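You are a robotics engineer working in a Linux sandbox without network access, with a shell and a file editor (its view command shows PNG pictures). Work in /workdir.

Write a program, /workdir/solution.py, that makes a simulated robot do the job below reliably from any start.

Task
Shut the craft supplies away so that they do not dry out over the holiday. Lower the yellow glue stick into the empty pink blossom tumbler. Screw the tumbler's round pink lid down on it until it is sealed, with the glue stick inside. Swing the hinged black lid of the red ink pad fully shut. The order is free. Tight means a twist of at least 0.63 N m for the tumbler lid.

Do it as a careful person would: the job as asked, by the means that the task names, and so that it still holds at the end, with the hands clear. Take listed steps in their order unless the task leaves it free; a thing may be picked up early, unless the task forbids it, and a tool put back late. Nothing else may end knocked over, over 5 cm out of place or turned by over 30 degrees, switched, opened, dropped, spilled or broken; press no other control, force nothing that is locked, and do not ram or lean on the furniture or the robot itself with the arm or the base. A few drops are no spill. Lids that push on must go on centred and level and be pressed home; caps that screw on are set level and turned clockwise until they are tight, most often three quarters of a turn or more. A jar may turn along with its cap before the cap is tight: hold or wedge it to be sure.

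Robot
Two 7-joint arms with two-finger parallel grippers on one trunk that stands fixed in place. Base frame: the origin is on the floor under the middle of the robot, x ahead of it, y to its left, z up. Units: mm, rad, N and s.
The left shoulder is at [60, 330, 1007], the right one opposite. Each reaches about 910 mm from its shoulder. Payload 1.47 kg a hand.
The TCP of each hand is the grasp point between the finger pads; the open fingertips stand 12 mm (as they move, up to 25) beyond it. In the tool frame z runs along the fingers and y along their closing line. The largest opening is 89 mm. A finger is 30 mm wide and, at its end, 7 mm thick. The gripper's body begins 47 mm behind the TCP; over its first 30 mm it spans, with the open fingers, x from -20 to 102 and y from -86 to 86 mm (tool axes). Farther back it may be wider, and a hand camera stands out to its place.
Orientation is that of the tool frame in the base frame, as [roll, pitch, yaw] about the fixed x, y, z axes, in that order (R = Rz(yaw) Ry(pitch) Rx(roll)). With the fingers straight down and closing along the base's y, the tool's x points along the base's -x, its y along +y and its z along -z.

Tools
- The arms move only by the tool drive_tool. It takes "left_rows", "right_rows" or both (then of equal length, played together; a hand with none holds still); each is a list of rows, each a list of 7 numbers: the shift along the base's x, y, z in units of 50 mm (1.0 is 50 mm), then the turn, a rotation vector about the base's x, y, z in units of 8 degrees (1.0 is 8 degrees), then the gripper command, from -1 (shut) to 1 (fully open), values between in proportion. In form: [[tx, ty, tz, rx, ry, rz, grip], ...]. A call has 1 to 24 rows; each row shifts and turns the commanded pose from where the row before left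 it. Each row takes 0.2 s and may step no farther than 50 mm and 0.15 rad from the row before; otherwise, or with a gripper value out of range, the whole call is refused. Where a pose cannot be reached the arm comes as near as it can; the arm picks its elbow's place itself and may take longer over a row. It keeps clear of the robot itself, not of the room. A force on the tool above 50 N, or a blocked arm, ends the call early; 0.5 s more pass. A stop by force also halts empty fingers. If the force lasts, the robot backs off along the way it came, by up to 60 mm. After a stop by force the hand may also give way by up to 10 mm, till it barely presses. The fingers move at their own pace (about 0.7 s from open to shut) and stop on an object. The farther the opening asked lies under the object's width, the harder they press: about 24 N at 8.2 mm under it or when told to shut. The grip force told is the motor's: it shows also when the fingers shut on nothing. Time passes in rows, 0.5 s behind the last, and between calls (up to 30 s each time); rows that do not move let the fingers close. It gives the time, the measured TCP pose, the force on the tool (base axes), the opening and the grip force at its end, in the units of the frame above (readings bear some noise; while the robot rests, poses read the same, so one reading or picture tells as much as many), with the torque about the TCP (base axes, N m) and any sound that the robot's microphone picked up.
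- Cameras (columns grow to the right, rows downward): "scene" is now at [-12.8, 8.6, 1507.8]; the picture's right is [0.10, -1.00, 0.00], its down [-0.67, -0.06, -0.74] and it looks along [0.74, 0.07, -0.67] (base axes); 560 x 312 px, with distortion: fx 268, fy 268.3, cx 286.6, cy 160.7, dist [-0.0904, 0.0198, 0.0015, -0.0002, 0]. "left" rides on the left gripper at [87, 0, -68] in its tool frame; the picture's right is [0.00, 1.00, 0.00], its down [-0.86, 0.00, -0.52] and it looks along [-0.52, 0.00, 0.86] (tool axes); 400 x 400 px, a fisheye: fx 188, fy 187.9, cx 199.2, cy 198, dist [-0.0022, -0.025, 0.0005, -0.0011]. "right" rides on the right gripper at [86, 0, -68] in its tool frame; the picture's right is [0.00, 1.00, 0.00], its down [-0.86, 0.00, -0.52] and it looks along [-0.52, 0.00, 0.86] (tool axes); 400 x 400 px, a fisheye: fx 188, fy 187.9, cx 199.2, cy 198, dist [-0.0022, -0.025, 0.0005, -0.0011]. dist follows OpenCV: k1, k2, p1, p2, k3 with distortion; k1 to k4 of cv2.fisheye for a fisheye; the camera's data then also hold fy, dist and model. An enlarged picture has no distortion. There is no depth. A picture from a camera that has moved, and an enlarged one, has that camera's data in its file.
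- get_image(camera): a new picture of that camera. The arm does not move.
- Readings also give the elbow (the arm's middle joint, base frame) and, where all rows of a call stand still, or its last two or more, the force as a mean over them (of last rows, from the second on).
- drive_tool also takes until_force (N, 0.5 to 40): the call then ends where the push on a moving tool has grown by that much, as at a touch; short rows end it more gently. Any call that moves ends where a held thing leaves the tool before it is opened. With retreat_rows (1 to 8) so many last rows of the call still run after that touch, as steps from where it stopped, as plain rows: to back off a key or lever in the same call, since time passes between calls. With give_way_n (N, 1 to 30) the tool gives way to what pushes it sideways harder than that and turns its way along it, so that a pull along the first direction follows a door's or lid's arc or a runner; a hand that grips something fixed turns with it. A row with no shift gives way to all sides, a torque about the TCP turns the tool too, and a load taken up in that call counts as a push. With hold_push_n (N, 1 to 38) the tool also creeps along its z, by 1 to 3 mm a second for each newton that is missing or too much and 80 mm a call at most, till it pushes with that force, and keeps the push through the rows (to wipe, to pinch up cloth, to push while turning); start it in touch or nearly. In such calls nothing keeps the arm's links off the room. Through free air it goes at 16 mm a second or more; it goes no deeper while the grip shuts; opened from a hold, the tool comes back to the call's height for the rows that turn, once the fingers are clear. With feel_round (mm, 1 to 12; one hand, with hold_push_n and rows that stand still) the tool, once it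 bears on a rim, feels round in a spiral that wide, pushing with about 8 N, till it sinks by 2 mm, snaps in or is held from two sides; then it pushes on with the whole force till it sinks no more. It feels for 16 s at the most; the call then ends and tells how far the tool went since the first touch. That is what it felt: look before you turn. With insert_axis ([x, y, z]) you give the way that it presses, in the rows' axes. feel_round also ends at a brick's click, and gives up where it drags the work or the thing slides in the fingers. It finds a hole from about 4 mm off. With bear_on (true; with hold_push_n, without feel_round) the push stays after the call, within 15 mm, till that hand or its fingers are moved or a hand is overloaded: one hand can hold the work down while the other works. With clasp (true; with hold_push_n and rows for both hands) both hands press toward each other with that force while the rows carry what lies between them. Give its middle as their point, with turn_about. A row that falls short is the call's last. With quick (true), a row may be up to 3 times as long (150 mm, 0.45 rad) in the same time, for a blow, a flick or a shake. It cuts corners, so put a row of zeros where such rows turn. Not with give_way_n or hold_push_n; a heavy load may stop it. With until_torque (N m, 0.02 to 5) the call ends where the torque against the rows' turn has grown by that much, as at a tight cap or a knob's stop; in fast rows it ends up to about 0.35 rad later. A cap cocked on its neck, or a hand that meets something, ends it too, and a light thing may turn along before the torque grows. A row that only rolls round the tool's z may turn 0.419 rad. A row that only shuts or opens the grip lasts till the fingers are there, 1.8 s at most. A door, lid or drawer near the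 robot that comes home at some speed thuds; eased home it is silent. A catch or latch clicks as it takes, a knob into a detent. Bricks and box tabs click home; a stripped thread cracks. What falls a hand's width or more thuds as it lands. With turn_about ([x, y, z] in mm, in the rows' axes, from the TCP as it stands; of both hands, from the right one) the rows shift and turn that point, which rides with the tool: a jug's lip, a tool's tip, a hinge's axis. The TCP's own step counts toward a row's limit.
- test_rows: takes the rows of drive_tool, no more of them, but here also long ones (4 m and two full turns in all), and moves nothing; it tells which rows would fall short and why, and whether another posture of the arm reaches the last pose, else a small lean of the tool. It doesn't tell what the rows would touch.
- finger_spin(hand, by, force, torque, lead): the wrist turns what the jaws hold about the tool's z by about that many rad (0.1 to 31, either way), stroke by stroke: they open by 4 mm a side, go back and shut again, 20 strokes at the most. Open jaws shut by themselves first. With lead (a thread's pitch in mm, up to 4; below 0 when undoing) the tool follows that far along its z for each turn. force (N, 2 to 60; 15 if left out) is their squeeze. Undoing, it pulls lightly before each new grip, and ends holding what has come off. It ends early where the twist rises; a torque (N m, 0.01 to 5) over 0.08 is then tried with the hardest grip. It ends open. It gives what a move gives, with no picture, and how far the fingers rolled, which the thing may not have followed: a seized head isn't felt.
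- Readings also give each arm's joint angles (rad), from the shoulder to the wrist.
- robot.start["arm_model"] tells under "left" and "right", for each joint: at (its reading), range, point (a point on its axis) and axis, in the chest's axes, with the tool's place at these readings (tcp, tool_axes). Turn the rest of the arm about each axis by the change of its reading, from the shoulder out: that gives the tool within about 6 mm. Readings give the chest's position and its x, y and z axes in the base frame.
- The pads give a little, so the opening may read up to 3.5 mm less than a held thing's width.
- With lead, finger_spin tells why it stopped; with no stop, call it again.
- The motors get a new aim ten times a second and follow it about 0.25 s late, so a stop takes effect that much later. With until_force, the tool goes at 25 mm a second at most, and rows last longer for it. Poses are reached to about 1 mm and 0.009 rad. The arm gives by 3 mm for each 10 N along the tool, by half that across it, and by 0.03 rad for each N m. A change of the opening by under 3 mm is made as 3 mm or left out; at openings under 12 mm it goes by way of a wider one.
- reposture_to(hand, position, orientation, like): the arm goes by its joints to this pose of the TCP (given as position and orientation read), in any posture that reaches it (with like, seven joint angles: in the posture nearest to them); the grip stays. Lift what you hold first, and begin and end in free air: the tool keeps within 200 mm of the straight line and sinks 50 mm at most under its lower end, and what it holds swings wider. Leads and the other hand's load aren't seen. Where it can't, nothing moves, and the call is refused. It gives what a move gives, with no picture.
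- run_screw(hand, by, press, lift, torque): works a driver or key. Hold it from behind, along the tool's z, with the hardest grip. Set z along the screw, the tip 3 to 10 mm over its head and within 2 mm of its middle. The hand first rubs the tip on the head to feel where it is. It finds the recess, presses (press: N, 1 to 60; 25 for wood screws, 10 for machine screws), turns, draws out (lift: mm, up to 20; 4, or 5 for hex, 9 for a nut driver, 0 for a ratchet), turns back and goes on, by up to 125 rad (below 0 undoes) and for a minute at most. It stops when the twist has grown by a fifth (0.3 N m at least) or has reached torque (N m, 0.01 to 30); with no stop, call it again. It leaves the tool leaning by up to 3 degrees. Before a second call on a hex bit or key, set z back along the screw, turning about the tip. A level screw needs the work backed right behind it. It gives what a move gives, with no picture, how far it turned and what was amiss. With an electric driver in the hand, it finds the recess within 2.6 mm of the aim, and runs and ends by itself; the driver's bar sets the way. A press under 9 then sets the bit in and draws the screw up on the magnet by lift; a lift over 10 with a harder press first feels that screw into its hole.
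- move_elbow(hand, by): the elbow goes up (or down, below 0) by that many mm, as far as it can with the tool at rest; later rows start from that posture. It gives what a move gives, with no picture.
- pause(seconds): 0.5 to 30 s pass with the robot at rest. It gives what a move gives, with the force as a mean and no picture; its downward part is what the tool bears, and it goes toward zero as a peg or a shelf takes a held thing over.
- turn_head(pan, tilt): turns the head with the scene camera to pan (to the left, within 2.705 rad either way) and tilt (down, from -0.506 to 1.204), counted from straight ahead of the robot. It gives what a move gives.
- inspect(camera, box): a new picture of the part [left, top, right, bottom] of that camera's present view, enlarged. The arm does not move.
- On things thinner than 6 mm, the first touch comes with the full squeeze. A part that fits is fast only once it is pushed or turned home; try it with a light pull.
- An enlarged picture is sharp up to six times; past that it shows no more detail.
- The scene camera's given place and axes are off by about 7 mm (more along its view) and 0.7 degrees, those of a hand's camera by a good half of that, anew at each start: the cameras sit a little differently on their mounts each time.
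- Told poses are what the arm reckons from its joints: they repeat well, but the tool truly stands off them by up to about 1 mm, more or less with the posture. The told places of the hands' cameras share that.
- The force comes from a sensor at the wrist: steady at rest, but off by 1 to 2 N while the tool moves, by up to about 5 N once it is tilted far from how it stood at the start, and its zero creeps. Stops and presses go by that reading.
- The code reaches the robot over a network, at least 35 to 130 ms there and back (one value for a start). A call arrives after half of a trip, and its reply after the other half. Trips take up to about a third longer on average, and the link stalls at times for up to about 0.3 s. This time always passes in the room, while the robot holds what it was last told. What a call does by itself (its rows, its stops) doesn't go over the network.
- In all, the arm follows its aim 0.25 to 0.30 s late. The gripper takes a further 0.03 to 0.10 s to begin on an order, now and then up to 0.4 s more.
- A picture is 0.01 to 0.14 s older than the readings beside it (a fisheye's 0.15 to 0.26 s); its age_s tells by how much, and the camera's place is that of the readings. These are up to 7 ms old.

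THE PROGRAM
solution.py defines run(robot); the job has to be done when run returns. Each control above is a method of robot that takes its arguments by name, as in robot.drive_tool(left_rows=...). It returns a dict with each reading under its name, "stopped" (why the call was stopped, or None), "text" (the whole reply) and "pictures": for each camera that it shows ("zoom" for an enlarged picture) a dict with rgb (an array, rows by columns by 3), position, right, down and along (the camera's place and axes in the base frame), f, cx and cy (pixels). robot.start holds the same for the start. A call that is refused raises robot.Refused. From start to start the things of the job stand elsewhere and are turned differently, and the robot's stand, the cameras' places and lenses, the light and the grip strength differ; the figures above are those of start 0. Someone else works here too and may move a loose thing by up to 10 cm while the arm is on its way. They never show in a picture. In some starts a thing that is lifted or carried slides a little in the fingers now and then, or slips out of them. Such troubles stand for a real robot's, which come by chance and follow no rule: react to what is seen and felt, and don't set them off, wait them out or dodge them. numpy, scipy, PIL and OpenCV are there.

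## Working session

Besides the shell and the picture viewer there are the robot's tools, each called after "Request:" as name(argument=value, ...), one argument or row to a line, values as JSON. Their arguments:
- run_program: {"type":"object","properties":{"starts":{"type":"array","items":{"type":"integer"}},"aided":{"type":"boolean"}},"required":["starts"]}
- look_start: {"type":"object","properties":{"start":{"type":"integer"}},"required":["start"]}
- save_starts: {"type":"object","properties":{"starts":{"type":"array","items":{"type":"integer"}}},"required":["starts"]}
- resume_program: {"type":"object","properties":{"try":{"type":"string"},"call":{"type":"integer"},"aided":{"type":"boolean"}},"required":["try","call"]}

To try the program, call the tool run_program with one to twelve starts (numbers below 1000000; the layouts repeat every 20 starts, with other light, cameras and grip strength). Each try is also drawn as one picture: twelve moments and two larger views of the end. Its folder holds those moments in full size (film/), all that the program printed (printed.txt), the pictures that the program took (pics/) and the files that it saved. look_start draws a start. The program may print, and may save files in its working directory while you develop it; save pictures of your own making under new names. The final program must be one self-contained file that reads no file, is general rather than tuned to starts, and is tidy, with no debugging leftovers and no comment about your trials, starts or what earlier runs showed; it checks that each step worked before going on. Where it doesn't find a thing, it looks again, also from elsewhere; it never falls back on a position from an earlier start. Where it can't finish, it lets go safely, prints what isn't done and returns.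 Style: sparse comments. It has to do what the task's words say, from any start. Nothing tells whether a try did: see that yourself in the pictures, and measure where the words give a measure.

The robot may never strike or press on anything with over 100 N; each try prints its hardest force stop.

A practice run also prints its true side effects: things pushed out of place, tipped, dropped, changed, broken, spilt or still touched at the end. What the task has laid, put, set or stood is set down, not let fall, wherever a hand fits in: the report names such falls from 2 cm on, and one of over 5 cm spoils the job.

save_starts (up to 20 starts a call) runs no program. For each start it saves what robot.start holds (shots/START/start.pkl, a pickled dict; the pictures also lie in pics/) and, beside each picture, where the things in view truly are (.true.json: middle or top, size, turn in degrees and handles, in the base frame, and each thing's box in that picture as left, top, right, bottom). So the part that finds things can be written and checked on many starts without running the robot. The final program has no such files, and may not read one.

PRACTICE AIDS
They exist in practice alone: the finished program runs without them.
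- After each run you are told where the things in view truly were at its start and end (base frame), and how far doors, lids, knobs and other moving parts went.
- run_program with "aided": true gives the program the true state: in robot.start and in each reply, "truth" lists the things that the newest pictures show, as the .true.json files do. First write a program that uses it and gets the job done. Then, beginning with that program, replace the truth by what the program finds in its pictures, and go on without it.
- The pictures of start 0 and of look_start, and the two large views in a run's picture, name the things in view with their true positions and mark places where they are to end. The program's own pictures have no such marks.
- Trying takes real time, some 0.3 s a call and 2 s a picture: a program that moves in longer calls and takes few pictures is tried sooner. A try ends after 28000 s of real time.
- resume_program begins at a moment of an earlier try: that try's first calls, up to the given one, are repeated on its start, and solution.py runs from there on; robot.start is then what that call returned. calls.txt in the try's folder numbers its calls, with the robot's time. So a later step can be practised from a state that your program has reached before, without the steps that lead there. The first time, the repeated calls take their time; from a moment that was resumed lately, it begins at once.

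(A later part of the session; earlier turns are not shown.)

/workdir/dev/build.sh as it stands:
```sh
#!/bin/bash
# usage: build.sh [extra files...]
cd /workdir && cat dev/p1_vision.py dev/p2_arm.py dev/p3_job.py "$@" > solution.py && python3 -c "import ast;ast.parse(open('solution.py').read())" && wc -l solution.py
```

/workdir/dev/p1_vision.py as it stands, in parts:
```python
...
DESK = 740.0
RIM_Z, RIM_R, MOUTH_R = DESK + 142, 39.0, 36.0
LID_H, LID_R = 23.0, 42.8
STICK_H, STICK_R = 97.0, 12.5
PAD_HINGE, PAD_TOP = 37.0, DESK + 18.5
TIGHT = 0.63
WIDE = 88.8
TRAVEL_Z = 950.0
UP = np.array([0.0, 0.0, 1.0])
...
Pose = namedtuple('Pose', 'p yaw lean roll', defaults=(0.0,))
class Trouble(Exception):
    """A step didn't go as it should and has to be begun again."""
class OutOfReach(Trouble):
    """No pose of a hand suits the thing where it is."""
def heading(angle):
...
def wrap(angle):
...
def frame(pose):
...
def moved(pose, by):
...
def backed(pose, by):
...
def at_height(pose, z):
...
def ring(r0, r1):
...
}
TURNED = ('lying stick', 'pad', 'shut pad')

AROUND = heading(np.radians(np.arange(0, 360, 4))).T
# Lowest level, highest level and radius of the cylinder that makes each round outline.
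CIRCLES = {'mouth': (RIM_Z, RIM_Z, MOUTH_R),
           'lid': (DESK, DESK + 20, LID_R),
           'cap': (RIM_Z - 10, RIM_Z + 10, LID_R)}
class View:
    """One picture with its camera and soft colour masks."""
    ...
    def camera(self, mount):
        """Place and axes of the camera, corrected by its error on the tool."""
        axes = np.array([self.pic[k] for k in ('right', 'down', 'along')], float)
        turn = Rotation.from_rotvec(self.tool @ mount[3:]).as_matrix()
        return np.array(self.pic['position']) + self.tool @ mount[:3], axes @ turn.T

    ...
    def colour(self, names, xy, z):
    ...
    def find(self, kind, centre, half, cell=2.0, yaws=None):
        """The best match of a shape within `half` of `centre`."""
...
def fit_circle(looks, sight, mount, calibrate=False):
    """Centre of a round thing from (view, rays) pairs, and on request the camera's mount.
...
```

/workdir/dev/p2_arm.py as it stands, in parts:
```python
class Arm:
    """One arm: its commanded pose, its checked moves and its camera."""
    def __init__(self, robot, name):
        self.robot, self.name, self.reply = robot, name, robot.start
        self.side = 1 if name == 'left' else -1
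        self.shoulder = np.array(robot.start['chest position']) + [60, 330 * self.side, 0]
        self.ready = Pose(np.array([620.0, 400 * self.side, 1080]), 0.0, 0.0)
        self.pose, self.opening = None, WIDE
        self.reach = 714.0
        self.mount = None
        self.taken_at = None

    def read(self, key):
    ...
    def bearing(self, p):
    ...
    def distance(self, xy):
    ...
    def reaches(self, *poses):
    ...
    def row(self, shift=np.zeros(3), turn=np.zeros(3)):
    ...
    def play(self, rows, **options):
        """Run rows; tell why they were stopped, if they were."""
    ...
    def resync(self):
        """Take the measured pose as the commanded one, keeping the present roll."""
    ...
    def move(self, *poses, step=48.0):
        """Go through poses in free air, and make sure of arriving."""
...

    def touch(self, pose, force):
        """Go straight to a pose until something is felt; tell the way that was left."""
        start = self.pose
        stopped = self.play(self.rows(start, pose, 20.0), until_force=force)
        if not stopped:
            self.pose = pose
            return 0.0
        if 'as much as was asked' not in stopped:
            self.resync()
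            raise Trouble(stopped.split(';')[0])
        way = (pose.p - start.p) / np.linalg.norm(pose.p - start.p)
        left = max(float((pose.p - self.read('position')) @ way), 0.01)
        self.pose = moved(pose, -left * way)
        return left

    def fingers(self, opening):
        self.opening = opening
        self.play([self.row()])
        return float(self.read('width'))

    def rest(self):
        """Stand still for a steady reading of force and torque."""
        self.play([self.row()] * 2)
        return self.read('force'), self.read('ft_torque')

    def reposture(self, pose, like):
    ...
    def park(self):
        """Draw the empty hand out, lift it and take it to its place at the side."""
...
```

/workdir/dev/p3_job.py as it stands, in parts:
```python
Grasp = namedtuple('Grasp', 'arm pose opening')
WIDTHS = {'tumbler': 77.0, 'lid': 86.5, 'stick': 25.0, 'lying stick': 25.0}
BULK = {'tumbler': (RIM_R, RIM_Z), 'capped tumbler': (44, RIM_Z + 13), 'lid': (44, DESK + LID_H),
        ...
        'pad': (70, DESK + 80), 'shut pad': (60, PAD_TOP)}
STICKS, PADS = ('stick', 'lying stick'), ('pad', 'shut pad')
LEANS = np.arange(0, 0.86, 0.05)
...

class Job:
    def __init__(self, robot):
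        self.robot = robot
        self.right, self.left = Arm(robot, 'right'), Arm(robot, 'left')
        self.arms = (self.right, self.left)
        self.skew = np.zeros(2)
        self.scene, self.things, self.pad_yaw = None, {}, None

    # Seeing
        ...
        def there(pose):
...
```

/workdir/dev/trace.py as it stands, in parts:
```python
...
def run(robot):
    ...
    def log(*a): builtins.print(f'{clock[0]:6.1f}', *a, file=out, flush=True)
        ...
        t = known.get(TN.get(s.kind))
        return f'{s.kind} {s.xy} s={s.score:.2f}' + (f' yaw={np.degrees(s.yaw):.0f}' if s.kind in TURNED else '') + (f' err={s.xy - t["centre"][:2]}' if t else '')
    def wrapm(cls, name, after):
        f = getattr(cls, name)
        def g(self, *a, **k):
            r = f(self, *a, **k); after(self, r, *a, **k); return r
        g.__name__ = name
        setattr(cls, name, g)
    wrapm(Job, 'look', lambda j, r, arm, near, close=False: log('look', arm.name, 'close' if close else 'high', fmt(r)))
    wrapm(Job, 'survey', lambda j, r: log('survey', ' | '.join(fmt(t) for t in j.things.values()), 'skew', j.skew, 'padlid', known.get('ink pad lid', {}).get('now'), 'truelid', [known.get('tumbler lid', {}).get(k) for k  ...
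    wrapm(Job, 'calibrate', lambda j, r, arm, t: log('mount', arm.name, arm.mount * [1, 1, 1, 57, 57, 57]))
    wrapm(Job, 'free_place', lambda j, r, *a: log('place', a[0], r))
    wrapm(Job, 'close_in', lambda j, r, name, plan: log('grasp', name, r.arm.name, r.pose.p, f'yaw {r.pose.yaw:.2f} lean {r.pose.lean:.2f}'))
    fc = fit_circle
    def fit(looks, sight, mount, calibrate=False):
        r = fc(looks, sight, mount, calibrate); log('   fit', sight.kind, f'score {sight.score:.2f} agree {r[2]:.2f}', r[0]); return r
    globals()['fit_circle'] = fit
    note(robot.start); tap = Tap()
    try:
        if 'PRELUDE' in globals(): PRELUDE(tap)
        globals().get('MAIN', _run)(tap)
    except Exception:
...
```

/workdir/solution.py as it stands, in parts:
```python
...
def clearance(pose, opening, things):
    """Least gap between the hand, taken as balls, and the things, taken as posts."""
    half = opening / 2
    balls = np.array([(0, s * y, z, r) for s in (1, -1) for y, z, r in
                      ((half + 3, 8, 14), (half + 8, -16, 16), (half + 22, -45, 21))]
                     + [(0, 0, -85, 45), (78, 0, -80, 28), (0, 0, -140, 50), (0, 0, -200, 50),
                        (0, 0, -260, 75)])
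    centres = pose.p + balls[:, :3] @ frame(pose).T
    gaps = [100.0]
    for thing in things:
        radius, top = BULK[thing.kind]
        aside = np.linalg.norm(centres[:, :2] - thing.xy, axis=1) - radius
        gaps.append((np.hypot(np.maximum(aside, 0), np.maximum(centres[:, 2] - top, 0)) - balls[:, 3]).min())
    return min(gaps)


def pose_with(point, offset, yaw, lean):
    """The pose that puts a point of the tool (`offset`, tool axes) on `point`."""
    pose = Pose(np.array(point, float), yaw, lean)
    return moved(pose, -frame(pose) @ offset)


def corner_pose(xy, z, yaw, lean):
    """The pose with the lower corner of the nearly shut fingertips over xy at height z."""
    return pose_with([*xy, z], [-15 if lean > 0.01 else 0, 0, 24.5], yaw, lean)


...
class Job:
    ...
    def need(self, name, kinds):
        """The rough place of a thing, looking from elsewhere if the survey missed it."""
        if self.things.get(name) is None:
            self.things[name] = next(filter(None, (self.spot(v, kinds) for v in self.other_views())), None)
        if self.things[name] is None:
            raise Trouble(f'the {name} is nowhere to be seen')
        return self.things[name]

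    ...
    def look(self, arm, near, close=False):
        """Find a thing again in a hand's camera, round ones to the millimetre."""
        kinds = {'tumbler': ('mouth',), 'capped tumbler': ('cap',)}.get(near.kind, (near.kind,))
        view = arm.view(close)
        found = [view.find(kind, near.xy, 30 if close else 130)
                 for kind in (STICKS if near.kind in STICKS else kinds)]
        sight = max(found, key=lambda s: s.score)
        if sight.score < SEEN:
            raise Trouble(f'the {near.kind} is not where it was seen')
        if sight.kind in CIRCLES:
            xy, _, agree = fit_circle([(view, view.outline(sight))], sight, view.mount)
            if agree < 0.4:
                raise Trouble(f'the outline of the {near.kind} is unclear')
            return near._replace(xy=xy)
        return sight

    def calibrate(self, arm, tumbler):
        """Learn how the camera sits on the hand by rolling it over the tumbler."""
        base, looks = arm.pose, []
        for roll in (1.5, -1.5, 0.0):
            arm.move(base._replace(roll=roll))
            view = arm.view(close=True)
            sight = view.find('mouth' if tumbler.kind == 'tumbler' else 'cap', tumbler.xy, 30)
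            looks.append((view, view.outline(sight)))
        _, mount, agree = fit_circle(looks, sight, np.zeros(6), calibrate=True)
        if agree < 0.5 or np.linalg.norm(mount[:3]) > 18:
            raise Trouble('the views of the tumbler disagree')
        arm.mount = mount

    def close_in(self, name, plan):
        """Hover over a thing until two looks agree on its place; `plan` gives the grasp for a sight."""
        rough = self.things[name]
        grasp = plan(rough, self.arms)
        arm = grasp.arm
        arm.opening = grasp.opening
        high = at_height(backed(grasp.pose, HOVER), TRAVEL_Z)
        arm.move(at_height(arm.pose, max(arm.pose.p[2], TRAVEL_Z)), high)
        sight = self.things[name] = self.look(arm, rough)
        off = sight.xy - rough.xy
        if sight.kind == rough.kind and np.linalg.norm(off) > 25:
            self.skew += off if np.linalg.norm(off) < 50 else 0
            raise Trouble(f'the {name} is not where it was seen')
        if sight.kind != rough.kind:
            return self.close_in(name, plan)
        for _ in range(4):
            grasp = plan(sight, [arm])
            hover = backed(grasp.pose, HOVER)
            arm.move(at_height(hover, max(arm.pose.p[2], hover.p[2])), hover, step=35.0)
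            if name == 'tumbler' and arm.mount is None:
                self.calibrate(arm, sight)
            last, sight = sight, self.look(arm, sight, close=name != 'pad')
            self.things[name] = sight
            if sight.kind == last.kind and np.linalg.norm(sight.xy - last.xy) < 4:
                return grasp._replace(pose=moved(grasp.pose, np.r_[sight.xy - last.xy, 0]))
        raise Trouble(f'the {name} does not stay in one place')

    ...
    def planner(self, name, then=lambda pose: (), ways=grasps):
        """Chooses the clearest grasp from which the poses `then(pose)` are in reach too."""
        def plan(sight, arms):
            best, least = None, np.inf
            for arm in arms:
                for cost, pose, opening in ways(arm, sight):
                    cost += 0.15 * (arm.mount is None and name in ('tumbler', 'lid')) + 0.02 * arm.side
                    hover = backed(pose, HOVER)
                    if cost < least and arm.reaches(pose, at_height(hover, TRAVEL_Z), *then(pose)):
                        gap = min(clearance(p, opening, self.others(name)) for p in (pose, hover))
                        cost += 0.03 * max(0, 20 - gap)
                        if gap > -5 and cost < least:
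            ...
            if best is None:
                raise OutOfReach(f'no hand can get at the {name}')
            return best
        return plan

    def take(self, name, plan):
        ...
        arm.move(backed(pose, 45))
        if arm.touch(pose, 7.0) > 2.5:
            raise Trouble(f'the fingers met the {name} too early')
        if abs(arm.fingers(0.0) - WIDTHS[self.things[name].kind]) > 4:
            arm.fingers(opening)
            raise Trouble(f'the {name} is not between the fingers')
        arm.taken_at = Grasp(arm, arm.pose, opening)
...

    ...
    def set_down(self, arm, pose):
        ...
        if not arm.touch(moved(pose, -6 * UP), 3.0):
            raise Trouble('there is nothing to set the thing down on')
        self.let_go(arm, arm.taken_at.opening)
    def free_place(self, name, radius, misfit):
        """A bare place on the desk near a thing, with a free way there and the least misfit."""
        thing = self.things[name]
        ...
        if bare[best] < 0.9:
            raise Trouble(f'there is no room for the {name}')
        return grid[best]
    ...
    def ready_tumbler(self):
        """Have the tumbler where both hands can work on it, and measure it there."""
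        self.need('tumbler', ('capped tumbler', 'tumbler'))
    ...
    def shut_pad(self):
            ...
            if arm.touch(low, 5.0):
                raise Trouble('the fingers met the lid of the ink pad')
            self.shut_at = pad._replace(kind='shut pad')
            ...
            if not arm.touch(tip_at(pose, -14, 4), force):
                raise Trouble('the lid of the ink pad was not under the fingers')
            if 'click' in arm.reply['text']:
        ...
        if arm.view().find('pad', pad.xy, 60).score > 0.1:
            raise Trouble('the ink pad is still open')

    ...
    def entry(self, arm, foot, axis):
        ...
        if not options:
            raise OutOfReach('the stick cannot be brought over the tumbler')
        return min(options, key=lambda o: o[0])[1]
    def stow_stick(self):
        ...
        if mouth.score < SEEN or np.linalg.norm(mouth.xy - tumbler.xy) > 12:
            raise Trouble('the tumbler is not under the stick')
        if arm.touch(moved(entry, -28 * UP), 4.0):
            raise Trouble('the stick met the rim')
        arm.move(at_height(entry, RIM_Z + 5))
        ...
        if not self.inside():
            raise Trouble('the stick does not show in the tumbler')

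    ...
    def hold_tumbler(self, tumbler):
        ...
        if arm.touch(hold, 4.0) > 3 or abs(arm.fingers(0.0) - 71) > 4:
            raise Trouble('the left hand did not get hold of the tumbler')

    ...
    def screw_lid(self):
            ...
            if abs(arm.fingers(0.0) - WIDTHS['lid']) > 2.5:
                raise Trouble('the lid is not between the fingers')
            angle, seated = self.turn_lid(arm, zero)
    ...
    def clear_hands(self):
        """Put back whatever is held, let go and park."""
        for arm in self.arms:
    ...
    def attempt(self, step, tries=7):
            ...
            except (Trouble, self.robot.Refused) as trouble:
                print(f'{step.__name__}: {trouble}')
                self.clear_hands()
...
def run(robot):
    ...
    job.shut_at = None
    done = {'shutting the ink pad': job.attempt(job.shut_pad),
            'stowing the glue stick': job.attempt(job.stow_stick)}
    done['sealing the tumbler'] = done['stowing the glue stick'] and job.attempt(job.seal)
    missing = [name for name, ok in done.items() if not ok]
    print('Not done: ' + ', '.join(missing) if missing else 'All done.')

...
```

View /workdir/pics/a.png

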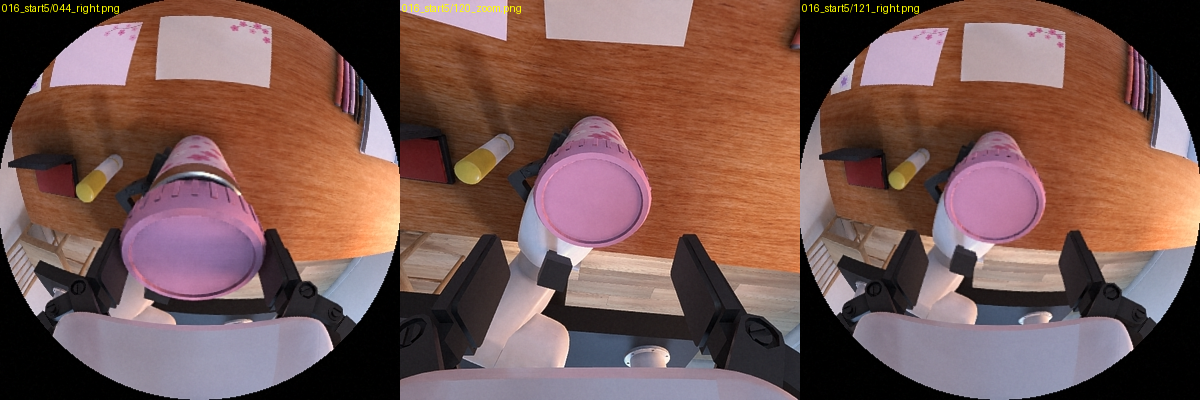

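```bash
cd /workdir && python3 - <<'EOF'
s=open('dev/p2_arm.py').read()
s=s.replace('''    def fingers(self, opening):''','''    def ease_in(self, pose, slack, tries):
        """Go straight to a pose, stepping towards any edge that is in the way; tell if it got there."""
        way = (pose.p - self.pose.p) / np.linalg.norm(pose.p - self.pose.p)
        for _ in range(tries):
            free = self.rest()
            left = self.touch(pose, 5.0)
            if left < slack:
                return True
            self.play([self.row(2 * way)])
            force, torque = self.rest() - free
            edge = np.cross(force, torque) * [1, 1, 0]
            pose = moved(pose, 1.3 * edge / (np.linalg.norm(edge) + 1e-9))
            clear = moved(self.pose, -4 * way)
            self.pose = moved(self.pose, 2 * way)
            self.move(clear, moved(pose, -(left + 4) * way))
        return False

    def fingers(self, opening):''')
s=s.replace("""        return self.read('force'), self.read('ft_torque')""","""        return np.array([self.read('force'), self.read('ft_torque')])""")
s=s.replace("""    def touch(self, pose, force):""","""    def travel(self, pose):
        \"\"\"Go up, across at a safe height, and down to a pose.\"\"\"
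        z = max(self.pose.p[2], pose.p[2], TRAVEL_Z)
        self.move(at_height(self.pose, min(z, max(self.pose.p[2], TRAVEL_Z))), pose)

    def touch(self, pose, force):""") if False else s
s=s.replace("""    def touch(self, pose, force):""","""    def fly(self, pose):
        \"\"\"Rise above all things, then go to a pose up there.\"\"\"
        self.move(at_height(self.pose, max(self.pose.p[2], TRAVEL_Z)), pose)

    def touch(self, pose, force):""")
s=s.replace("""        self.taken_at = None
""","""        self.load = None
""")
open('dev/p2_arm.py','w').write(s)

s=open('dev/p3_job.py').read()
head=s[:s.index("class Job:")]
head=head.replace("""STICKS, PADS = ('stick', 'lying stick'), ('pad', 'shut pad')""","""STICKS, TUMBLERS = ('stick', 'lying stick'), ('capped tumbler', 'tumbler')""")
head=head.replace("""WIDTHS = {'tumbler': 77.0, 'lid'""","""# What a hand holds, the grasp that took it, and its middle in tool axes.
Load = namedtuple('Load', 'sight grasp middle')
WIDTHS = {'tumbler': 77.0, 'capped tumbler': 77.0, 'lid'""")
open('dev/p3_head.tmp','w').write(head)
EOF
cat dev/p3_head.tmp | head -16
```

```text
Grasp = namedtuple('Grasp', 'arm pose opening')
# What a hand holds, the grasp that took it, and its middle in tool axes.
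Load = namedtuple('Load', 'sight grasp middle')
WIDTHS = {'tumbler': 77.0, 'capped tumbler': 77.0, 'lid': 86.5, 'stick': 25.0, 'lying stick': 25.0}
BULK = {'tumbler': (RIM_R, RIM_Z), 'capped tumbler': (44, RIM_Z + 13), 'lid': (44, DESK + LID_H),
        'stick': (13, DESK + STICK_H), 'lying stick': (48, DESK + 25),
        'pad': (70, DESK + 80), 'shut pad': (60, PAD_TOP)}
STICKS, TUMBLERS = ('stick', 'lying stick'), ('capped tumbler', 'tumbler')
LEANS = np.arange(0, 0.86, 0.05)
HOVER = 65.0
SEEN = 0.35


def clearance(pose, opening, things):
```

```bash
cd /workdir && rm dev/p3_head.tmp && cat > dev/p3_job.py <<'EOF'


Grasp = namedtuple('Grasp', 'arm pose opening')
# What a hand holds: where it was seen, and the pose and opening that it was taken with.
Load = namedtuple('Load', 'sight pose opening')
WIDTHS = {'tumbler': 77.0, 'lid': 86.5, 'stick': 25.0, 'lying stick': 25.0}
BULK = {'tumbler': (RIM_R, RIM_Z), 'capped tumbler': (44, RIM_Z + 13), 'lid': (44, DESK + LID_H),
        'stick': (13, DESK + STICK_H), 'lying stick': (48, DESK + 25),
        'pad': (70, DESK + 80), 'shut pad': (60, PAD_TOP)}
KINDS = {'tumbler': ('capped tumbler', 'tumbler'), 'stick': ('stick', 'lying stick'),
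         'lid': ('lid',), 'pad': ('pad',)}
LEANS = np.arange(0, 0.86, 0.05)
HOVER = 65.0
LIFT = RIM_Z - DESK + 20
SEEN = 0.35


def clearance(pose, opening, things):
    """Least gap between the hand, taken as balls, and the things, taken as posts."""
    half = opening / 2
    balls = np.array([(0, s * y, z, r) for s in (1, -1) for y, z, r in
                      ((half + 3, 8, 14), (half + 8, -16, 16), (half + 22, -45, 21))]
                     + [(0, 0, -85, 45), (78, 0, -80, 28), (0, 0, -140, 50), (0, 0, -200, 50),
                        (0, 0, -260, 75)])
    centres = pose.p + balls[:, :3] @ frame(pose).T
    gaps = [100.0]
    for thing in things:
        radius, top = BULK[thing.kind]
        aside = np.linalg.norm(centres[:, :2] - thing.xy, axis=1) - radius
        gaps.append((np.hypot(np.maximum(aside, 0), np.maximum(centres[:, 2] - top, 0)) - balls[:, 3]).min())
    return min(gaps)


def pose_with(point, offset, yaw, lean):
    """The pose that puts a point of the tool (`offset`, tool axes) on `point`."""
    pose = Pose(np.array(point, float), yaw, lean)
    return moved(pose, -frame(pose) @ offset)


def corner_pose(xy, z, yaw, lean):
    """The pose with the lower corner of the nearly shut fingertips over xy at height z."""
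    return pose_with([*xy, z], [-15 if lean > 0.01 else 0, 0, 24.5], yaw, lean)


def aligned(arm, sight):
    """The yaw along a thing's axis that points away from the arm's shoulder."""
    ahead = arm.bearing(sight.xy)
    return ahead + wrap(2 * (sight.yaw - ahead)) / 2


def grasps(arm, sight):
    """Ways for one arm to take a thing from above, as (cost, pose, opening)."""
    ahead = arm.bearing(sight.xy)
    if sight.kind == 'lying stick':
        yaw = aligned(arm, sight)
        for lean in LEANS:
            yield lean, pose_with([*sight.xy, DESK + 15 + 8 * lean], [0, 0, 12], yaw, lean), 46.0
        return
    height, offset, opening = {'tumbler': (RIM_Z - 20, 0, WIDE), 'lid': (DESK + 20, 0, WIDE),
                               'stick': (DESK + STICK_H - 11, 13, 56.0)}[sight.kind]
    for turn in np.arange(-2.4, 2.41, 0.3):
        for lean in LEANS[:1 if abs(turn) > 1.0 else None]:
            z = height + (4 * lean if sight.kind != 'stick' else 0)
            yield lean + 0.1 * abs(turn), pose_with([*sight.xy, z], [0, 0, offset], ahead + turn, lean), opening


def end_grasps(arm, sight):
    """Ways to take the stick by one end, so that the other end can be lowered far."""
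    if sight.kind == 'stick':
        yield from (way for way in grasps(arm, sight) if way[1].lean < 0.62)
    elif abs((yaw := aligned(arm, sight)) - arm.bearing(sight.xy)) < 1.1:
        yield abs(yaw - arm.bearing(sight.xy)), corner_pose(sight.xy - 30 * heading(yaw), DESK + 3, yaw, 0.96), 46.0


class Job:
    def __init__(self, robot):
        self.robot = robot
        self.right, self.left = Arm(robot, 'right'), Arm(robot, 'left')
        self.arms = (self.right, self.left)
        self.scene, self.skew, self.things = None, np.zeros(2), {}
        self.pushed_pad, self.stick_released, self.turned = None, False, 0.0

    # Seeing

    def scene_view(self, pan=0.0, tilt=0.85):
        self.robot.turn_head(pan=pan, tilt=tilt)
        pic = self.robot.start['pictures']['scene']
        rows, columns = pic['rgb'].shape[:2]
        box = np.array([pic['cx'], pic['cy']] * 2) + pic['f'] * np.array([-0.52, -0.29, 0.52, 0.29])
        box = [int(v) for v in np.clip(box, 0, [columns, rows] * 2)]
        zoom = self.robot.inspect(camera='scene', box=box)['pictures']['zoom']
        return View(zoom, mount=np.r_[self.skew, np.zeros(4)])

    def other_views(self):
        self.clear_hands()
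        for pan, tilt in ((0.35, 0.9), (-0.35, 0.9), (0.0, 0.65)):
            yield self.scene_view(pan, tilt)
        for arm in self.arms:
            arm.move(Pose(np.array([620.0, 60 * arm.side, 1040]), -0.3 * arm.side, 0.5))
            view = arm.view()
            arm.park()
            yield view

    @staticmethod
    def spot(view, name):
        """A thing, if it shows anywhere within reach."""
        for kind in KINDS[name]:
            sight = view.find(kind, np.array([660.0, 0]), (300, 520), 4.0)
            if sight.score > SEEN:
                return sight
        return None

    def survey(self):
        self.clear_hands()
        self.scene = self.scene_view()
        self.things = {name: self.spot(self.scene, name) for name in KINDS}
        self.things['pad'] = self.things['pad'] or self.pushed_pad
        if self.things['tumbler'] and self.things['tumbler'].kind == 'capped tumbler':
            self.things['lid'] = None

    def need(self, name):
        """The rough place of a thing, looking from elsewhere if the survey missed it."""
        if self.things[name] is None:
            self.things[name] = next(filter(None, (self.spot(v, name) for v in self.other_views())), None)
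        if self.things[name] is None:
            raise Trouble(f'the {name} is nowhere to be seen')
        return self.things[name]

    def others(self, name):
        return [t for n, t in self.things.items() if t and n != name]

    def look(self, arm, name, close=False):
        """Find a thing again in a hand's camera, round ones to the millimetre."""
        near = self.things[name]
        kinds = KINDS[name] if name == 'stick' else [TOPS.get(near.kind, near.kind)]
        view = arm.view(close)
        sight = max((view.find(kind, near.xy, 30 if close else 110) for kind in kinds), key=lambda s: s.score)
        if sight.score < SEEN:
            raise Trouble(f'the {name} is not where it was seen')
        if sight.kind in CIRCLES:
            xy, _, agree = fit_circle([(view, view.outline(sight))], sight, view.mount)
            if agree < 0.4:
                raise Trouble(f'the outline of the {name} is unclear')
            sight = near._replace(xy=xy)
        self.things[name] = sight
        return sight

    def calibrate(self, arm):
        """Learn how the camera sits on the hand by rolling it over the tumbler."""
        tumbler, base, looks = self.things['tumbler'], arm.pose, []
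        for roll in (1.5, -1.5, 0.0):
            arm.move(base._replace(roll=roll))
            view = arm.view(close=True)
            sight = view.find(TOPS[tumbler.kind], tumbler.xy, 30)
            looks.append((view, view.outline(sight)))
        _, mount, agree = fit_circle(looks, sight, np.zeros(6), calibrate=True)
        if agree < 0.5 or np.linalg.norm(mount[:3]) > 18:
            raise Trouble('the views of the tumbler disagree')
        arm.mount = mount

    def close_in(self, name, plan, arms):
        """Hover over a thing until two looks agree on its place, and give the grasp for it."""
        rough = self.things[name]
        arm, pose, arm.opening = plan(rough, arms)
        arm.fly(at_height(backed(pose, HOVER), TRAVEL_Z))
        sight = self.look(arm, name)
        off = sight.xy - rough.xy
        if sight.kind == rough.kind and np.linalg.norm(off) > 22:
            self.skew += off if np.linalg.norm(off) < 50 else 0
            raise Trouble(f'the {name} is not where it was seen')
        for _ in range(4):
            _, pose, arm.opening = plan(sight, [arm])
            hover = backed(pose, HOVER)
            arm.move(at_height(hover, max(arm.pose.p[2], hover.p[2])), hover, step=30.0)
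            if name == 'tumbler' and arm.mount is None:
                self.calibrate(arm)
            last, sight = sight, self.look(arm, name, close=name != 'pad')
            if sight.kind != last.kind:
                arm.move(at_height(hover, TRAVEL_Z))
            elif np.linalg.norm(sight.xy - last.xy) < 4:
                return Grasp(arm, moved(pose, np.r_[sight.xy - last.xy, 0]), arm.opening)
        raise Trouble(f'the {name} does not stay in one place')

    # Handling

    def planner(self, name, ways=grasps, then=lambda pose: ()):
        """Chooses the clearest grasp from which the poses `then(pose)` are in reach too."""
        def plan(sight, arms):
            best, least = None, np.inf
            for arm in arms:
                for cost, pose, opening in ways(arm, sight):
                    cost += 0.15 * (arm.mount is None and name in ('tumbler', 'lid')) + 0.02 * arm.side
                    hover = backed(pose, HOVER)
                    if cost < least and arm.reaches(pose, at_height(hover, TRAVEL_Z), *then(pose)):
                        gap = min(clearance(p, opening, self.others(name)) for p in (pose, hover))
                        cost += 0.03 * max(0, 20 - gap)
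                        if gap > -5 and cost < least:
                            best, least = Grasp(arm, pose, opening), cost
            if best is None:
                raise OutOfReach(f'no hand can get at the {name}')
            return best
        return plan

    def take(self, name, plan, arm):
        _, pose, opening = self.close_in(name, plan, [arm])
        sight = self.things[name]
        arm.move(backed(pose, 45))
        if not arm.ease_in(pose, 2.5, tries=6 if name == 'lid' else 1):
            raise Trouble(f'the fingers met the {name} too early')
        if abs(arm.fingers(0.0) - WIDTHS[sight.kind]) > 4:
            arm.fingers(opening)
            raise Trouble(f'the {name} is not between the fingers')
        arm.load = Load(sight, arm.pose._replace(p=arm.read('position')), opening)

    @staticmethod
    def let_go(arm, opening):
        arm.fingers(opening)
        arm.load = None

    def set_down(self, arm, pose):
        """Carry the held thing level to above `pose`, lower it on to the desk and open."""
        arm.move(at_height(pose, arm.pose.p[2]), step=20.0)
        if not arm.touch(moved(pose, -10 * UP), 3.0):
            raise Trouble('there is nothing to set the thing down on')
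        self.let_go(arm, arm.load.opening)

    def free_place(self, name, misfit):
        """A bare place on the desk near a thing, with a free way there and the least misfit."""
        thing = self.things[name]
        radius, top = BULK[thing.kind]
        grid = np.moveaxis(np.mgrid[300:960:5.0, -450:450:5.0], 0, -1)
        bare = self.scene.colour('wood', grid, DESK)
        hidden = (thing.xy - self.scene.place[:2]) * (top - DESK) / (self.scene.place[2] - top)
        for share in (0, 0.5, 1):
            bare[np.linalg.norm(grid - thing.xy - share * hidden, axis=-1) < radius + 20] = 1
        # The desk's front shows below its edge, so the patch reaches further towards the robot.
        side = int(radius + 10) // 5
        bare = cv2.blur(bare, (2 * side + 1, 2 * side + 11), anchor=(side, side + 10))
        way = grid - thing.xy
        length = np.linalg.norm(way, axis=-1)
        cost = length + 10 * misfit(grid) + 4000 * np.maximum(0.98 - bare, 0)
        for other in self.others(name):
            to = other.xy - thing.xy
            share = np.clip(way @ to / (length ** 2 + 1), 0, 1)
            gap = np.linalg.norm(to - share[..., None] * way, axis=-1)
            cost += 30 * np.maximum(min(radius + BULK[other.kind][0] + 15, np.linalg.norm(to)) - gap, 0)
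        best = np.unravel_index(cost.argmin(), cost.shape)
        if bare[best] < 0.9:
            raise Trouble(f'there is no room for the {name}')
        return grid[best]

    def awkward(self, name, xy, spare):
        """By how many mm a thing at xy is too far, too near or too crowded to work on."""
        bounds = [(self.right.distance(xy), 490, 678 if name == 'tumbler' else 640)]
        if name == 'tumbler':
            bounds.append((self.left.distance(xy), 540, 830))
        bounds += [(np.linalg.norm(xy - t.xy, axis=-1), BULK[t.kind][0] + (75 if name == 'tumbler' else 100), np.inf)
                   for t in self.others(name)]
        return sum(np.maximum(np.maximum(low - d, d - high) + spare, 0) for d, low, high in bounds)

    def bring_near(self, name):
        """Carry a thing just above the desk to where the right hand can work on it."""
        place = self.free_place(name, lambda xy: self.awkward(name, xy, 16))

        def there(pose):
            return [moved(pose, np.r_[place - self.things[name].xy, 8])]

        plan = self.planner(name, grasps, there)
        arm = plan(self.things[name], self.arms).arm
        self.clear_hands(but=arm)
        self.take(name, plan, arm)
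        goal = moved(there(arm.pose)[0], -8 * UP)
        if self.things[name].kind == 'lying stick':
            goal = goal._replace(yaw=arm.bearing(place))
        arm.move(moved(arm.pose, 8 * UP))
        self.set_down(arm, goal)

    def choose_arm(self, name, plan, arms):
        """The arm for a grasp; a thing that none can take so is first brought nearer."""
        try:
            return plan(self.need(name), arms).arm
        except OutOfReach:
            self.bring_near(name)
            raise Trouble(f'the {name} had to be brought nearer') from None

    def ready_tumbler(self):
        """Have the tumbler where both hands can work on it, and measure it there."""
        for spare in (0, -8):
            tumbler = self.need('tumbler')
            if tumbler.kind == 'tumbler' and self.awkward('tumbler', tumbler.xy, spare) > 0:
                self.bring_near('tumbler')
                self.survey()
                self.need('tumbler')
            elif spare:
                return tumbler
            self.measure_tumbler()
        return self.things['tumbler']

    def measure_tumbler(self):
        def over(arm, sight):
            return ((lean, Pose(np.r_[sight.xy, RIM_Z - 8], arm.bearing(sight.xy), lean), WIDE) for lean in LEANS)

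        self.close_in('tumbler', self.planner('tumbler', over), [self.right])
        return self.things['tumbler']

    def clear_hands(self, but=None):
        """Put back whatever is held, let go and park."""
        for arm in self.arms:
            if arm is but:
                continue
            if arm.load and arm.read('width') > 15:
                self.put_back(arm)
            if arm.opening < 15:
                self.let_go(arm, arm.load.opening if arm.load else WIDE)
            arm.park()

    def put_back(self, arm):
        sight, pose, _ = arm.load
        if sight.kind == 'tumbler' or arm.pose.p[2] < pose.p[2] + 20:
            pose = at_height(arm.pose, pose.p[2])
        else:
            arm.touch(at_height(arm.pose, max(arm.pose.p[2], pose.p[2] + LIFT) + 1), 20.0)
        self.set_down(arm, pose)

    # The ink pad

    def shut_pad(self):
        def behind(arm, sight):
            yaw = aligned(arm, sight)
            for lean in LEANS[:None if np.cos(yaw - sight.yaw) > 0 else 1]:
                yield lean, corner_pose(sight.xy - 10 * heading(sight.yaw), DESK + 50, yaw, lean), 36.0

        def tip_at(pose, along, z):
            return moved(pose, np.r_[(along + 10) * heading(self.things['pad'].yaw), z - 50])

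        def sweep(pose):
            start = PAD_HINGE + 32 + 32 * np.tan(pose.lean) + (15 if pose.lean < 0.01 else 0)
            return [tip_at(pose, start, 100), tip_at(pose, start, 50), tip_at(pose, -14, 50)]

        self.survey()
        self.need('pad')
        arm, pose, _ = self.close_in('pad', self.planner('pad', behind, sweep), self.arms)
        pad = self.things['pad']
        above, low, front = sweep(pose)
        if pad.kind == 'pad':
            arm.move(at_height(above, max(above.p[2], arm.pose.p[2])), above)
            if arm.touch(low, 5.0):
                raise Trouble('the fingers met the lid of the ink pad')
            self.pushed_pad = pad._replace(kind='shut pad')
        arm.move(front, step=12.0)
        for force in (8.0, 18.0, 28.0, 38.0):
            if not arm.touch(tip_at(pose, -14, 4), force):
                raise Trouble('the lid of the ink pad was not under the fingers')
            if 'click' in arm.reply['text']:
                break
            arm.move(moved(arm.pose, 3 * UP))
        arm.move(backed(pose, HOVER))
        if arm.view().find('pad', pad.xy, 60).score > 0.1:
            raise Trouble('the ink pad is still open')

    # The glue stick

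    def stick_shows_inside(self):
        arm, xy = self.right, self.things['tumbler'].xy
        arm.opening = WIDE
        arm.fly(pose_with([*xy, TRAVEL_Z], [86, 0, 0], arm.bearing(xy), 0.0))
        return arm.view().colour('yellow', (xy + ring(0, 33))[None], RIM_Z).mean() > 0.015

    def entry(self, arm):
        """The straightest pose with the fingers and the held stick centred over the tumbler."""
        stick, pose, _ = arm.load
        if stick.kind == 'stick':
            foot, axis = np.r_[stick.xy, DESK], -UP
        else:
            axis = np.r_[heading(pose.yaw), 0]
            foot = np.r_[stick.xy, DESK + STICK_R] + STICK_H / 2 * axis
        foot, axis = (foot - pose.p) @ frame(pose) * [1, 0, 1], axis @ frame(pose)
        across = STICK_R * np.array([axis[2], 0, -axis[0]])
        outline = np.array([[-15, 0, 25], [15, 0, 25], [-15, 0, -24], [15, 0, -24], foot - across, foot + across])
        xy, tilt, options = self.things['tumbler'].xy, np.arctan2(axis[0], axis[2]), []
        for lean in np.arange(-0.35, 0.46, 0.025):
            points = outline @ frame(Pose(None, 0.0, lean)).T
            middle = (points[:, 0].max() + points[:, 0].min()) / 2
            for turn in np.arange(-2.4, 2.41, 0.3):
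                yaw = arm.bearing(xy) + turn
                pose = Pose(np.r_[xy - middle * heading(yaw), RIM_Z + 16 - points[-2:, 2].min()], yaw, lean)
                if np.ptp(points[:, 0]) < 60 and arm.reaches(pose):
                    options.append((max(abs(lean), abs(lean + tilt)) + 0.05 * abs(turn), pose))
        if not options:
            raise OutOfReach('the stick cannot be brought over the tumbler')
        return min(options, key=lambda o: o[0])[1]

    def stow_stick(self):
        self.survey()
        self.ready_tumbler()
        if self.things['stick'] is None and (self.stick_released or self.stick_shows_inside()):
            return
        plan = self.planner('stick', end_grasps, lambda pose: [at_height(pose, RIM_Z + 115)])
        arm = self.choose_arm('stick', plan, self.arms)
        self.clear_hands(but=arm)
        self.take('stick', plan, arm)
        entry, xy = self.entry(arm), self.things['tumbler'].xy
        arm.move(at_height(arm.pose, entry.p[2]), entry)
        mouth = arm.view().find('mouth', xy, 60)
        if mouth.score < 0.25 or np.linalg.norm(mouth.xy - xy) > 12:
            raise Trouble('the tumbler is not under the stick')
        if not arm.ease_in(moved(entry, -28 * UP), 0.005, tries=1):
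            raise Trouble('the stick met the rim')
        arm.move(at_height(entry, RIM_Z + 5))
        arm.touch(at_height(entry, RIM_Z - 40), 3.0)
        arm.move(moved(arm.pose, 2 * UP))
        self.stick_released = True
        self.let_go(arm, 30.0)
        arm.move(at_height(arm.pose, TRAVEL_Z), step=25.0)
        self.clear_hands(but=self.right)
        if not self.stick_shows_inside():
            raise Trouble('the stick does not show in the tumbler')

    # The lid

    def hold_tumbler(self):
        arm, xy, others = self.left, self.things['tumbler'].xy, self.others('tumbler')
        options = [pose_with([*xy, DESK + 57], [0, 0, 5], arm.bearing(xy) + turn, np.pi / 2)
                   for turn in (0.35, 0.15, 0.55, 0.0)]
        hold = max(options, key=lambda p: min(10, *(clearance(backed(p, d), WIDE, others) for d in (0, 55, 110))))
        self.clear_hands()
        arm.reposture(Pose(np.array([560.0, 150, 1050]), 0.1, np.pi / 2), [0.6, 0.5, 0.1, 1.9, -2.6, 1.2, 2.8])
        out = backed(hold, 110)
        arm.move(at_height(out, 1000), out, backed(hold, 60), step=35.0)
        if arm.touch(hold, 4.0) > 3 or abs(arm.fingers(0.0) - 71) > 4:
            raise Trouble('the left hand did not get hold of the tumbler')

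    def lay_lid(self, plan):
        arm, xy = self.right, self.things['tumbler'].xy
        self.take('lid', plan, arm)
        lid, pose, _ = arm.load
        # Shutting centres the lid between the fingers, but not along their width.
        ahead = heading(pose.yaw)
        over = moved(pose, np.r_[xy - pose.p[:2] - ahead * (ahead @ (lid.xy - pose.p[:2])), LIFT])
        arm.move(at_height(arm.pose, over.p[2]), over)
        if not arm.ease_in(moved(over, -36 * UP), 12.0, tries=12):
            raise Trouble('the lid does not go over the neck')
        self.let_go(arm, WIDE)
        self.turned = 0.0
        arm.move(backed(arm.pose, 40), step=15.0)

    def grip_lid(self, xy, z):
        """Take the lid on the tumbler with the wrist wound back; give the idle torque reading."""
        arm = self.right
        above = Pose(np.r_[xy, RIM_Z + 42], arm.bearing(xy) + 2.6, 0.0)
        arm.move(at_height(arm.pose, max(arm.pose.p[2], above.p[2])), step=15.0)
        arm.move(above)
        if not arm.ease_in(at_height(above, z), 2.5, tries=6):
            raise Trouble('the fingers do not get round the lid')
        idle = arm.rest()[1, 2]
        if abs(arm.fingers(0.0) - WIDTHS['lid']) > 2.5:
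            raise Trouble('the lid is not between the fingers')
        return idle

    def turn_lid(self):
        """Turn clockwise under a light push for one stroke; tell if the twist rose."""
        arm, start = self.right, self.right.pose.yaw
        step = 0.1 if self.turned < 1 else 0.05
        count = int((start - arm.bearing(arm.pose.p) + 1.9) / step)
        stopped = arm.play([arm.row(turn=-step * UP)] * count, hold_push_n=6.0, until_torque=0.25)
        arm.resync()
        self.turned += start - arm.pose.yaw
        return bool(stopped)

    def tighten_lid(self, idle):
        """Turn on in small steps until well past tight or the twist grows no more; give the twist."""
        arm, twists = self.right, [-1.0] * 3
        while twists[-1] < 1.35 * TIGHT and arm.pose.yaw - arm.bearing(arm.pose.p) > -2.8:
            arm.move(arm.pose._replace(yaw=arm.pose.yaw - (0.06 if twists[-1] < 0.8 * TIGHT else 0.03)))
            twists.append(arm.rest()[1, 2] - idle)
            if twists[-1] > 0.3 and twists[-1] < twists[-4] + 0.02:
                break
        return max(twists)

    def screw_lid(self):
        arm, xy, z = self.right, self.things['tumbler'].xy, RIM_Z + 9
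        for _ in range(6):
            idle = self.grip_lid(xy, z)
            if self.turn_lid():
                if self.turned < np.pi:
                    arm.move(arm.pose._replace(yaw=arm.bearing(xy) + 2.8))
                    self.turned = 0.0
                elif (twist := self.tighten_lid(idle)) > 1.08 * TIGHT:
                    arm.fingers(WIDE)
                    print(f'The lid took {np.degrees(self.turned):.0f} degrees and {twist:.2f} N m.')
                    return
            arm.fingers(WIDE)
            xy, z = arm.pose.p[:2], np.clip(arm.pose.p[2], RIM_Z + 5, RIM_Z + 9)
        raise Trouble('the lid does not get tight')

    def seal(self):
        self.survey()
        tumbler = self.ready_tumbler()
        plan = self.planner('lid', grasps, lambda pose: [
            moved(pose, LIFT * UP), moved(pose, np.r_[tumbler.xy - self.things['lid'].xy, LIFT])])
        if tumbler.kind == 'tumbler':
            self.choose_arm('lid', plan, [self.right])
        self.hold_tumbler()
        if self.measure_tumbler().kind == 'tumbler':
            self.lay_lid(plan)
        self.screw_lid()
        self.survey()
        if self.need('tumbler').kind != 'capped tumbler':
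            raise Trouble('the lid does not show on the tumbler')

    def attempt(self, step, tries=8):
        for _ in range(tries):
            try:
                step()
                return True
            except (Trouble, self.robot.Refused) as trouble:
                print(f'{step.__name__}: {trouble}')
        return False


def run(robot):
    job = Job(robot)
    done = {'shutting the ink pad': job.attempt(job.shut_pad),
            'stowing the glue stick': job.attempt(job.stow_stick)}
    done['sealing the tumbler'] = done['stowing the glue stick'] and job.attempt(job.seal)
    done['clearing the hands'] = job.attempt(job.clear_hands)
    missing = [name for name, ok in done.items() if not ok]
    print('Not done: ' + ', '.join(missing) if missing else 'All done.')
EOF
python3 - <<'EOF'
s=open('/workdir/dev/p1_vision.py').read()
s=s.replace("""TURNED = ('lying stick', 'pad', 'shut pad')
""","""TURNED = ('lying stick', 'pad', 'shut pad')
TOPS = {'tumbler': 'mouth', 'capped tumbler': 'cap'}
""")
open('/workdir/dev/p1_vision.py','w').write(s)
s=open('/workdir/dev/p3_job.py').read()
s=s.replace("""        arm, pose, arm.opening = plan(rough, arms)
""","""        arm, pose, opening = plan(rough, arms)
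        arm.opening = opening
""")
open('/workdir/dev/p3_job.py','w').write(s)
s=open('/workdir/dev/trace.py').read()
s=s.replace("lambda j, r, arm, near, close=False:","lambda j, r, arm, name, close=False:").replace("lambda j, r, arm, t: log('mount'","lambda j, r, arm: log('mount'").replace("lambda j, r, name, plan: log('grasp'","lambda j, r, name, plan, arms: log('grasp'")
s=s.replace("    fc = fit_circle","    wrapm(Job, 'tighten_lid', lambda j, r, idle: log('tight', r, 'idle', idle, 'turned', np.degrees(j.turned)))\n    wrapm(Job, 'entry', lambda j, r, arm: log('entry', arm.name, r.p, f'yaw {r.yaw:.2f} lean {r.lean:.2f}'))\n    fc = fit_circle")
open('/workdir/dev/trace.py','w').write(s)
EOF
cd /workdir; dev/build.sh dev/trace.py
```

```text
988 solution.py
```

Request:
run_program(
  starts=[5,0],
  aided=true,
)

```text
start 5: the program ran to its end; ended at 189 s after 125 calls; force stops 1, the hardest at 50 N; side effects: none; picture: runs/017_start5/film.png
truly, at the start (base frame, mm): glue stick middle [620.0, 20.0, 788.0], turned -90.0 degrees; tumbler top [640.0, -100.0, 744.0], turned -90.0 degrees; blossom tumbler middle [640.0, -100.0, 811.0], turned -90.0 degrees; ink pad lid middle [634.0, 150.0, 784.0], turned to 100.6 degrees (shut 0.0, open 180.0); tumbler lid middle [600.0, -250.0, 751.0], turned -90.0 degrees
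truly, at the end (base frame, mm): glue stick middle [620.0, 20.0, 788.0], turned -90.0 degrees; tumbler top [640.0, -100.0, 744.0], turned -90.0 degrees; blossom tumbler middle [640.0, -100.0, 811.0], turned -90.0 degrees; ink pad lid middle [602.0, 140.0, 755.0], turned to -0.0 degrees (shut 0.0, open 180.0); tumbler lid middle [600.0, -250.0, 751.0], turned -90.0 degrees; brown gel pen tip middle [771.0, -346.0, 746.0], slid to -0.0 (shut 0.0, open 4.0); pale pink highlighter cap middle [794.0, -329.0, 745.0], turned -82.0 degrees; rose highlighter cap middle [791.0, -314.0, 746.0], turned -83.0 degrees; coral felt pen cap middle [795.0, -295.0, 746.0], turned -87.0 degrees; blue wave pen middle [828.0, -349.0, 745.0], turned -84.0 degrees; blossom notebook middle [834.0, -446.0, 747.0], turned -81.0 degrees; brown gel pen middle [830.0, -337.0, 745.0], turned -81.0 degrees; lilac puffy sticker middle [765.0, 208.0, 741.0], turned -90.0 degrees; raised right page middle [855.0, -577.0, 786.0], its own corners [[742.0, -533.0, 753.0], [764.0, -658.0, 802.0], [966.0, -627.0, 802.0], [948.0, -501.0, 753.0]], 96% lying open; rose puffy sticker middle [795.0, 232.0, 741.0], turned -90.0 degrees; pale pink highlighter middle [850.0, -322.0, 745.0], turned -82.0 degrees
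truly, parts that move: ink pad lid turns from 0 (shut) to 180 (open) degrees: 100.6 at the start, -0 to 100.6 on the way, -0 at the end; left desk drawer slides from 0 (shut) to 330 (open) mm: 0 at the start, 0 to 0 on the way, 0 at the end; brown gel pen tip slides from 0 (shut) to 4 (open) mm: -0 at the start, -0 to -0 on the way, -0 at the end
shut_pad: stopped in row 3 (left hand): the force on the tool passed its limit at 50 N (the readings are from after the stop)
shut_pad: the lid of the ink pad was not under the fingers
shut_pad: the lid of the ink pad was not under the fingers
shut_pad: the lid of the ink pad was not under the fingers
shut_pad: the lid of the ink pad was not under the fingers
shut_pad: the pad is not where it was seen
shut_pad: the pad is not where it was seen
shut_pad: the pad is not where it was seen
stow_stick: the tumbler is not where it was seen
stow_stick: the tumbler is not where it was seen
stow_stick: the tumbler is not where it was seen
stow_stick: the tumbler is not where it was seen
stow_stick: the tumbler is not where it was seen
stow_stick: the tumbler is not where it was seen
stow_stick: the tumbler is not where it was seen
stow_stick: the tumbler is not where it was seen
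Not done: shutting the ink pad, stowing the glue stick, sealing the tumbler

start 0: the program ran to its end; ended at 229 s after 141 calls; force stops 0; side effects: none; picture: runs/017_start0/film.png
truly, at the start (base frame, mm): glue stick middle [770.0, 20.0, 788.0], turned -90.0 degrees; tumbler top [790.0, -100.0, 744.0], turned -90.0 degrees; blossom tumbler middle [790.0, -100.0, 811.0], turned -90.0 degrees; ink pad lid middle [784.0, 150.0, 784.0], turned to 100.6 degrees (shut 0.0, open 180.0)
truly, at the end (base frame, mm): glue stick middle [692.0, -125.0, 792.0], turned -106.0 degrees; tumbler top [685.0, -117.0, 744.0], turned -95.0 degrees; blossom tumbler middle [685.0, -117.0, 811.0], turned -95.0 degrees; ink pad lid middle [735.0, 149.0, 755.0], turned to -0.0 degrees (shut 0.0, open 180.0); tumbler lid middle [685.0, -117.0, 880.0], turned -81.0 degrees; ink pad middle [736.0, 149.0, 747.0], turned -90.0 degrees
truly, parts that move: ink pad lid turns from 0 (shut) to 180 (open) degrees: 100.6 at the start, -0 to 100.6 on the way, -0 at the end; left desk drawer slides from 0 (shut) to 330 (open) mm: 0 at the start, 0 to 0 on the way, 0 at the end; kitchen scale tare button slides from 0 (shut) to 2 (open) mm: -0 at the start, -0 to -0 on the way, -0 at the end; brown gel pen tip slides from 0 (shut) to 4 (open) mm: -0 at the start, -0 to -0 on the way, -0 at the end
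The lid took 339 degrees and 0.86 N m.
All done.
```

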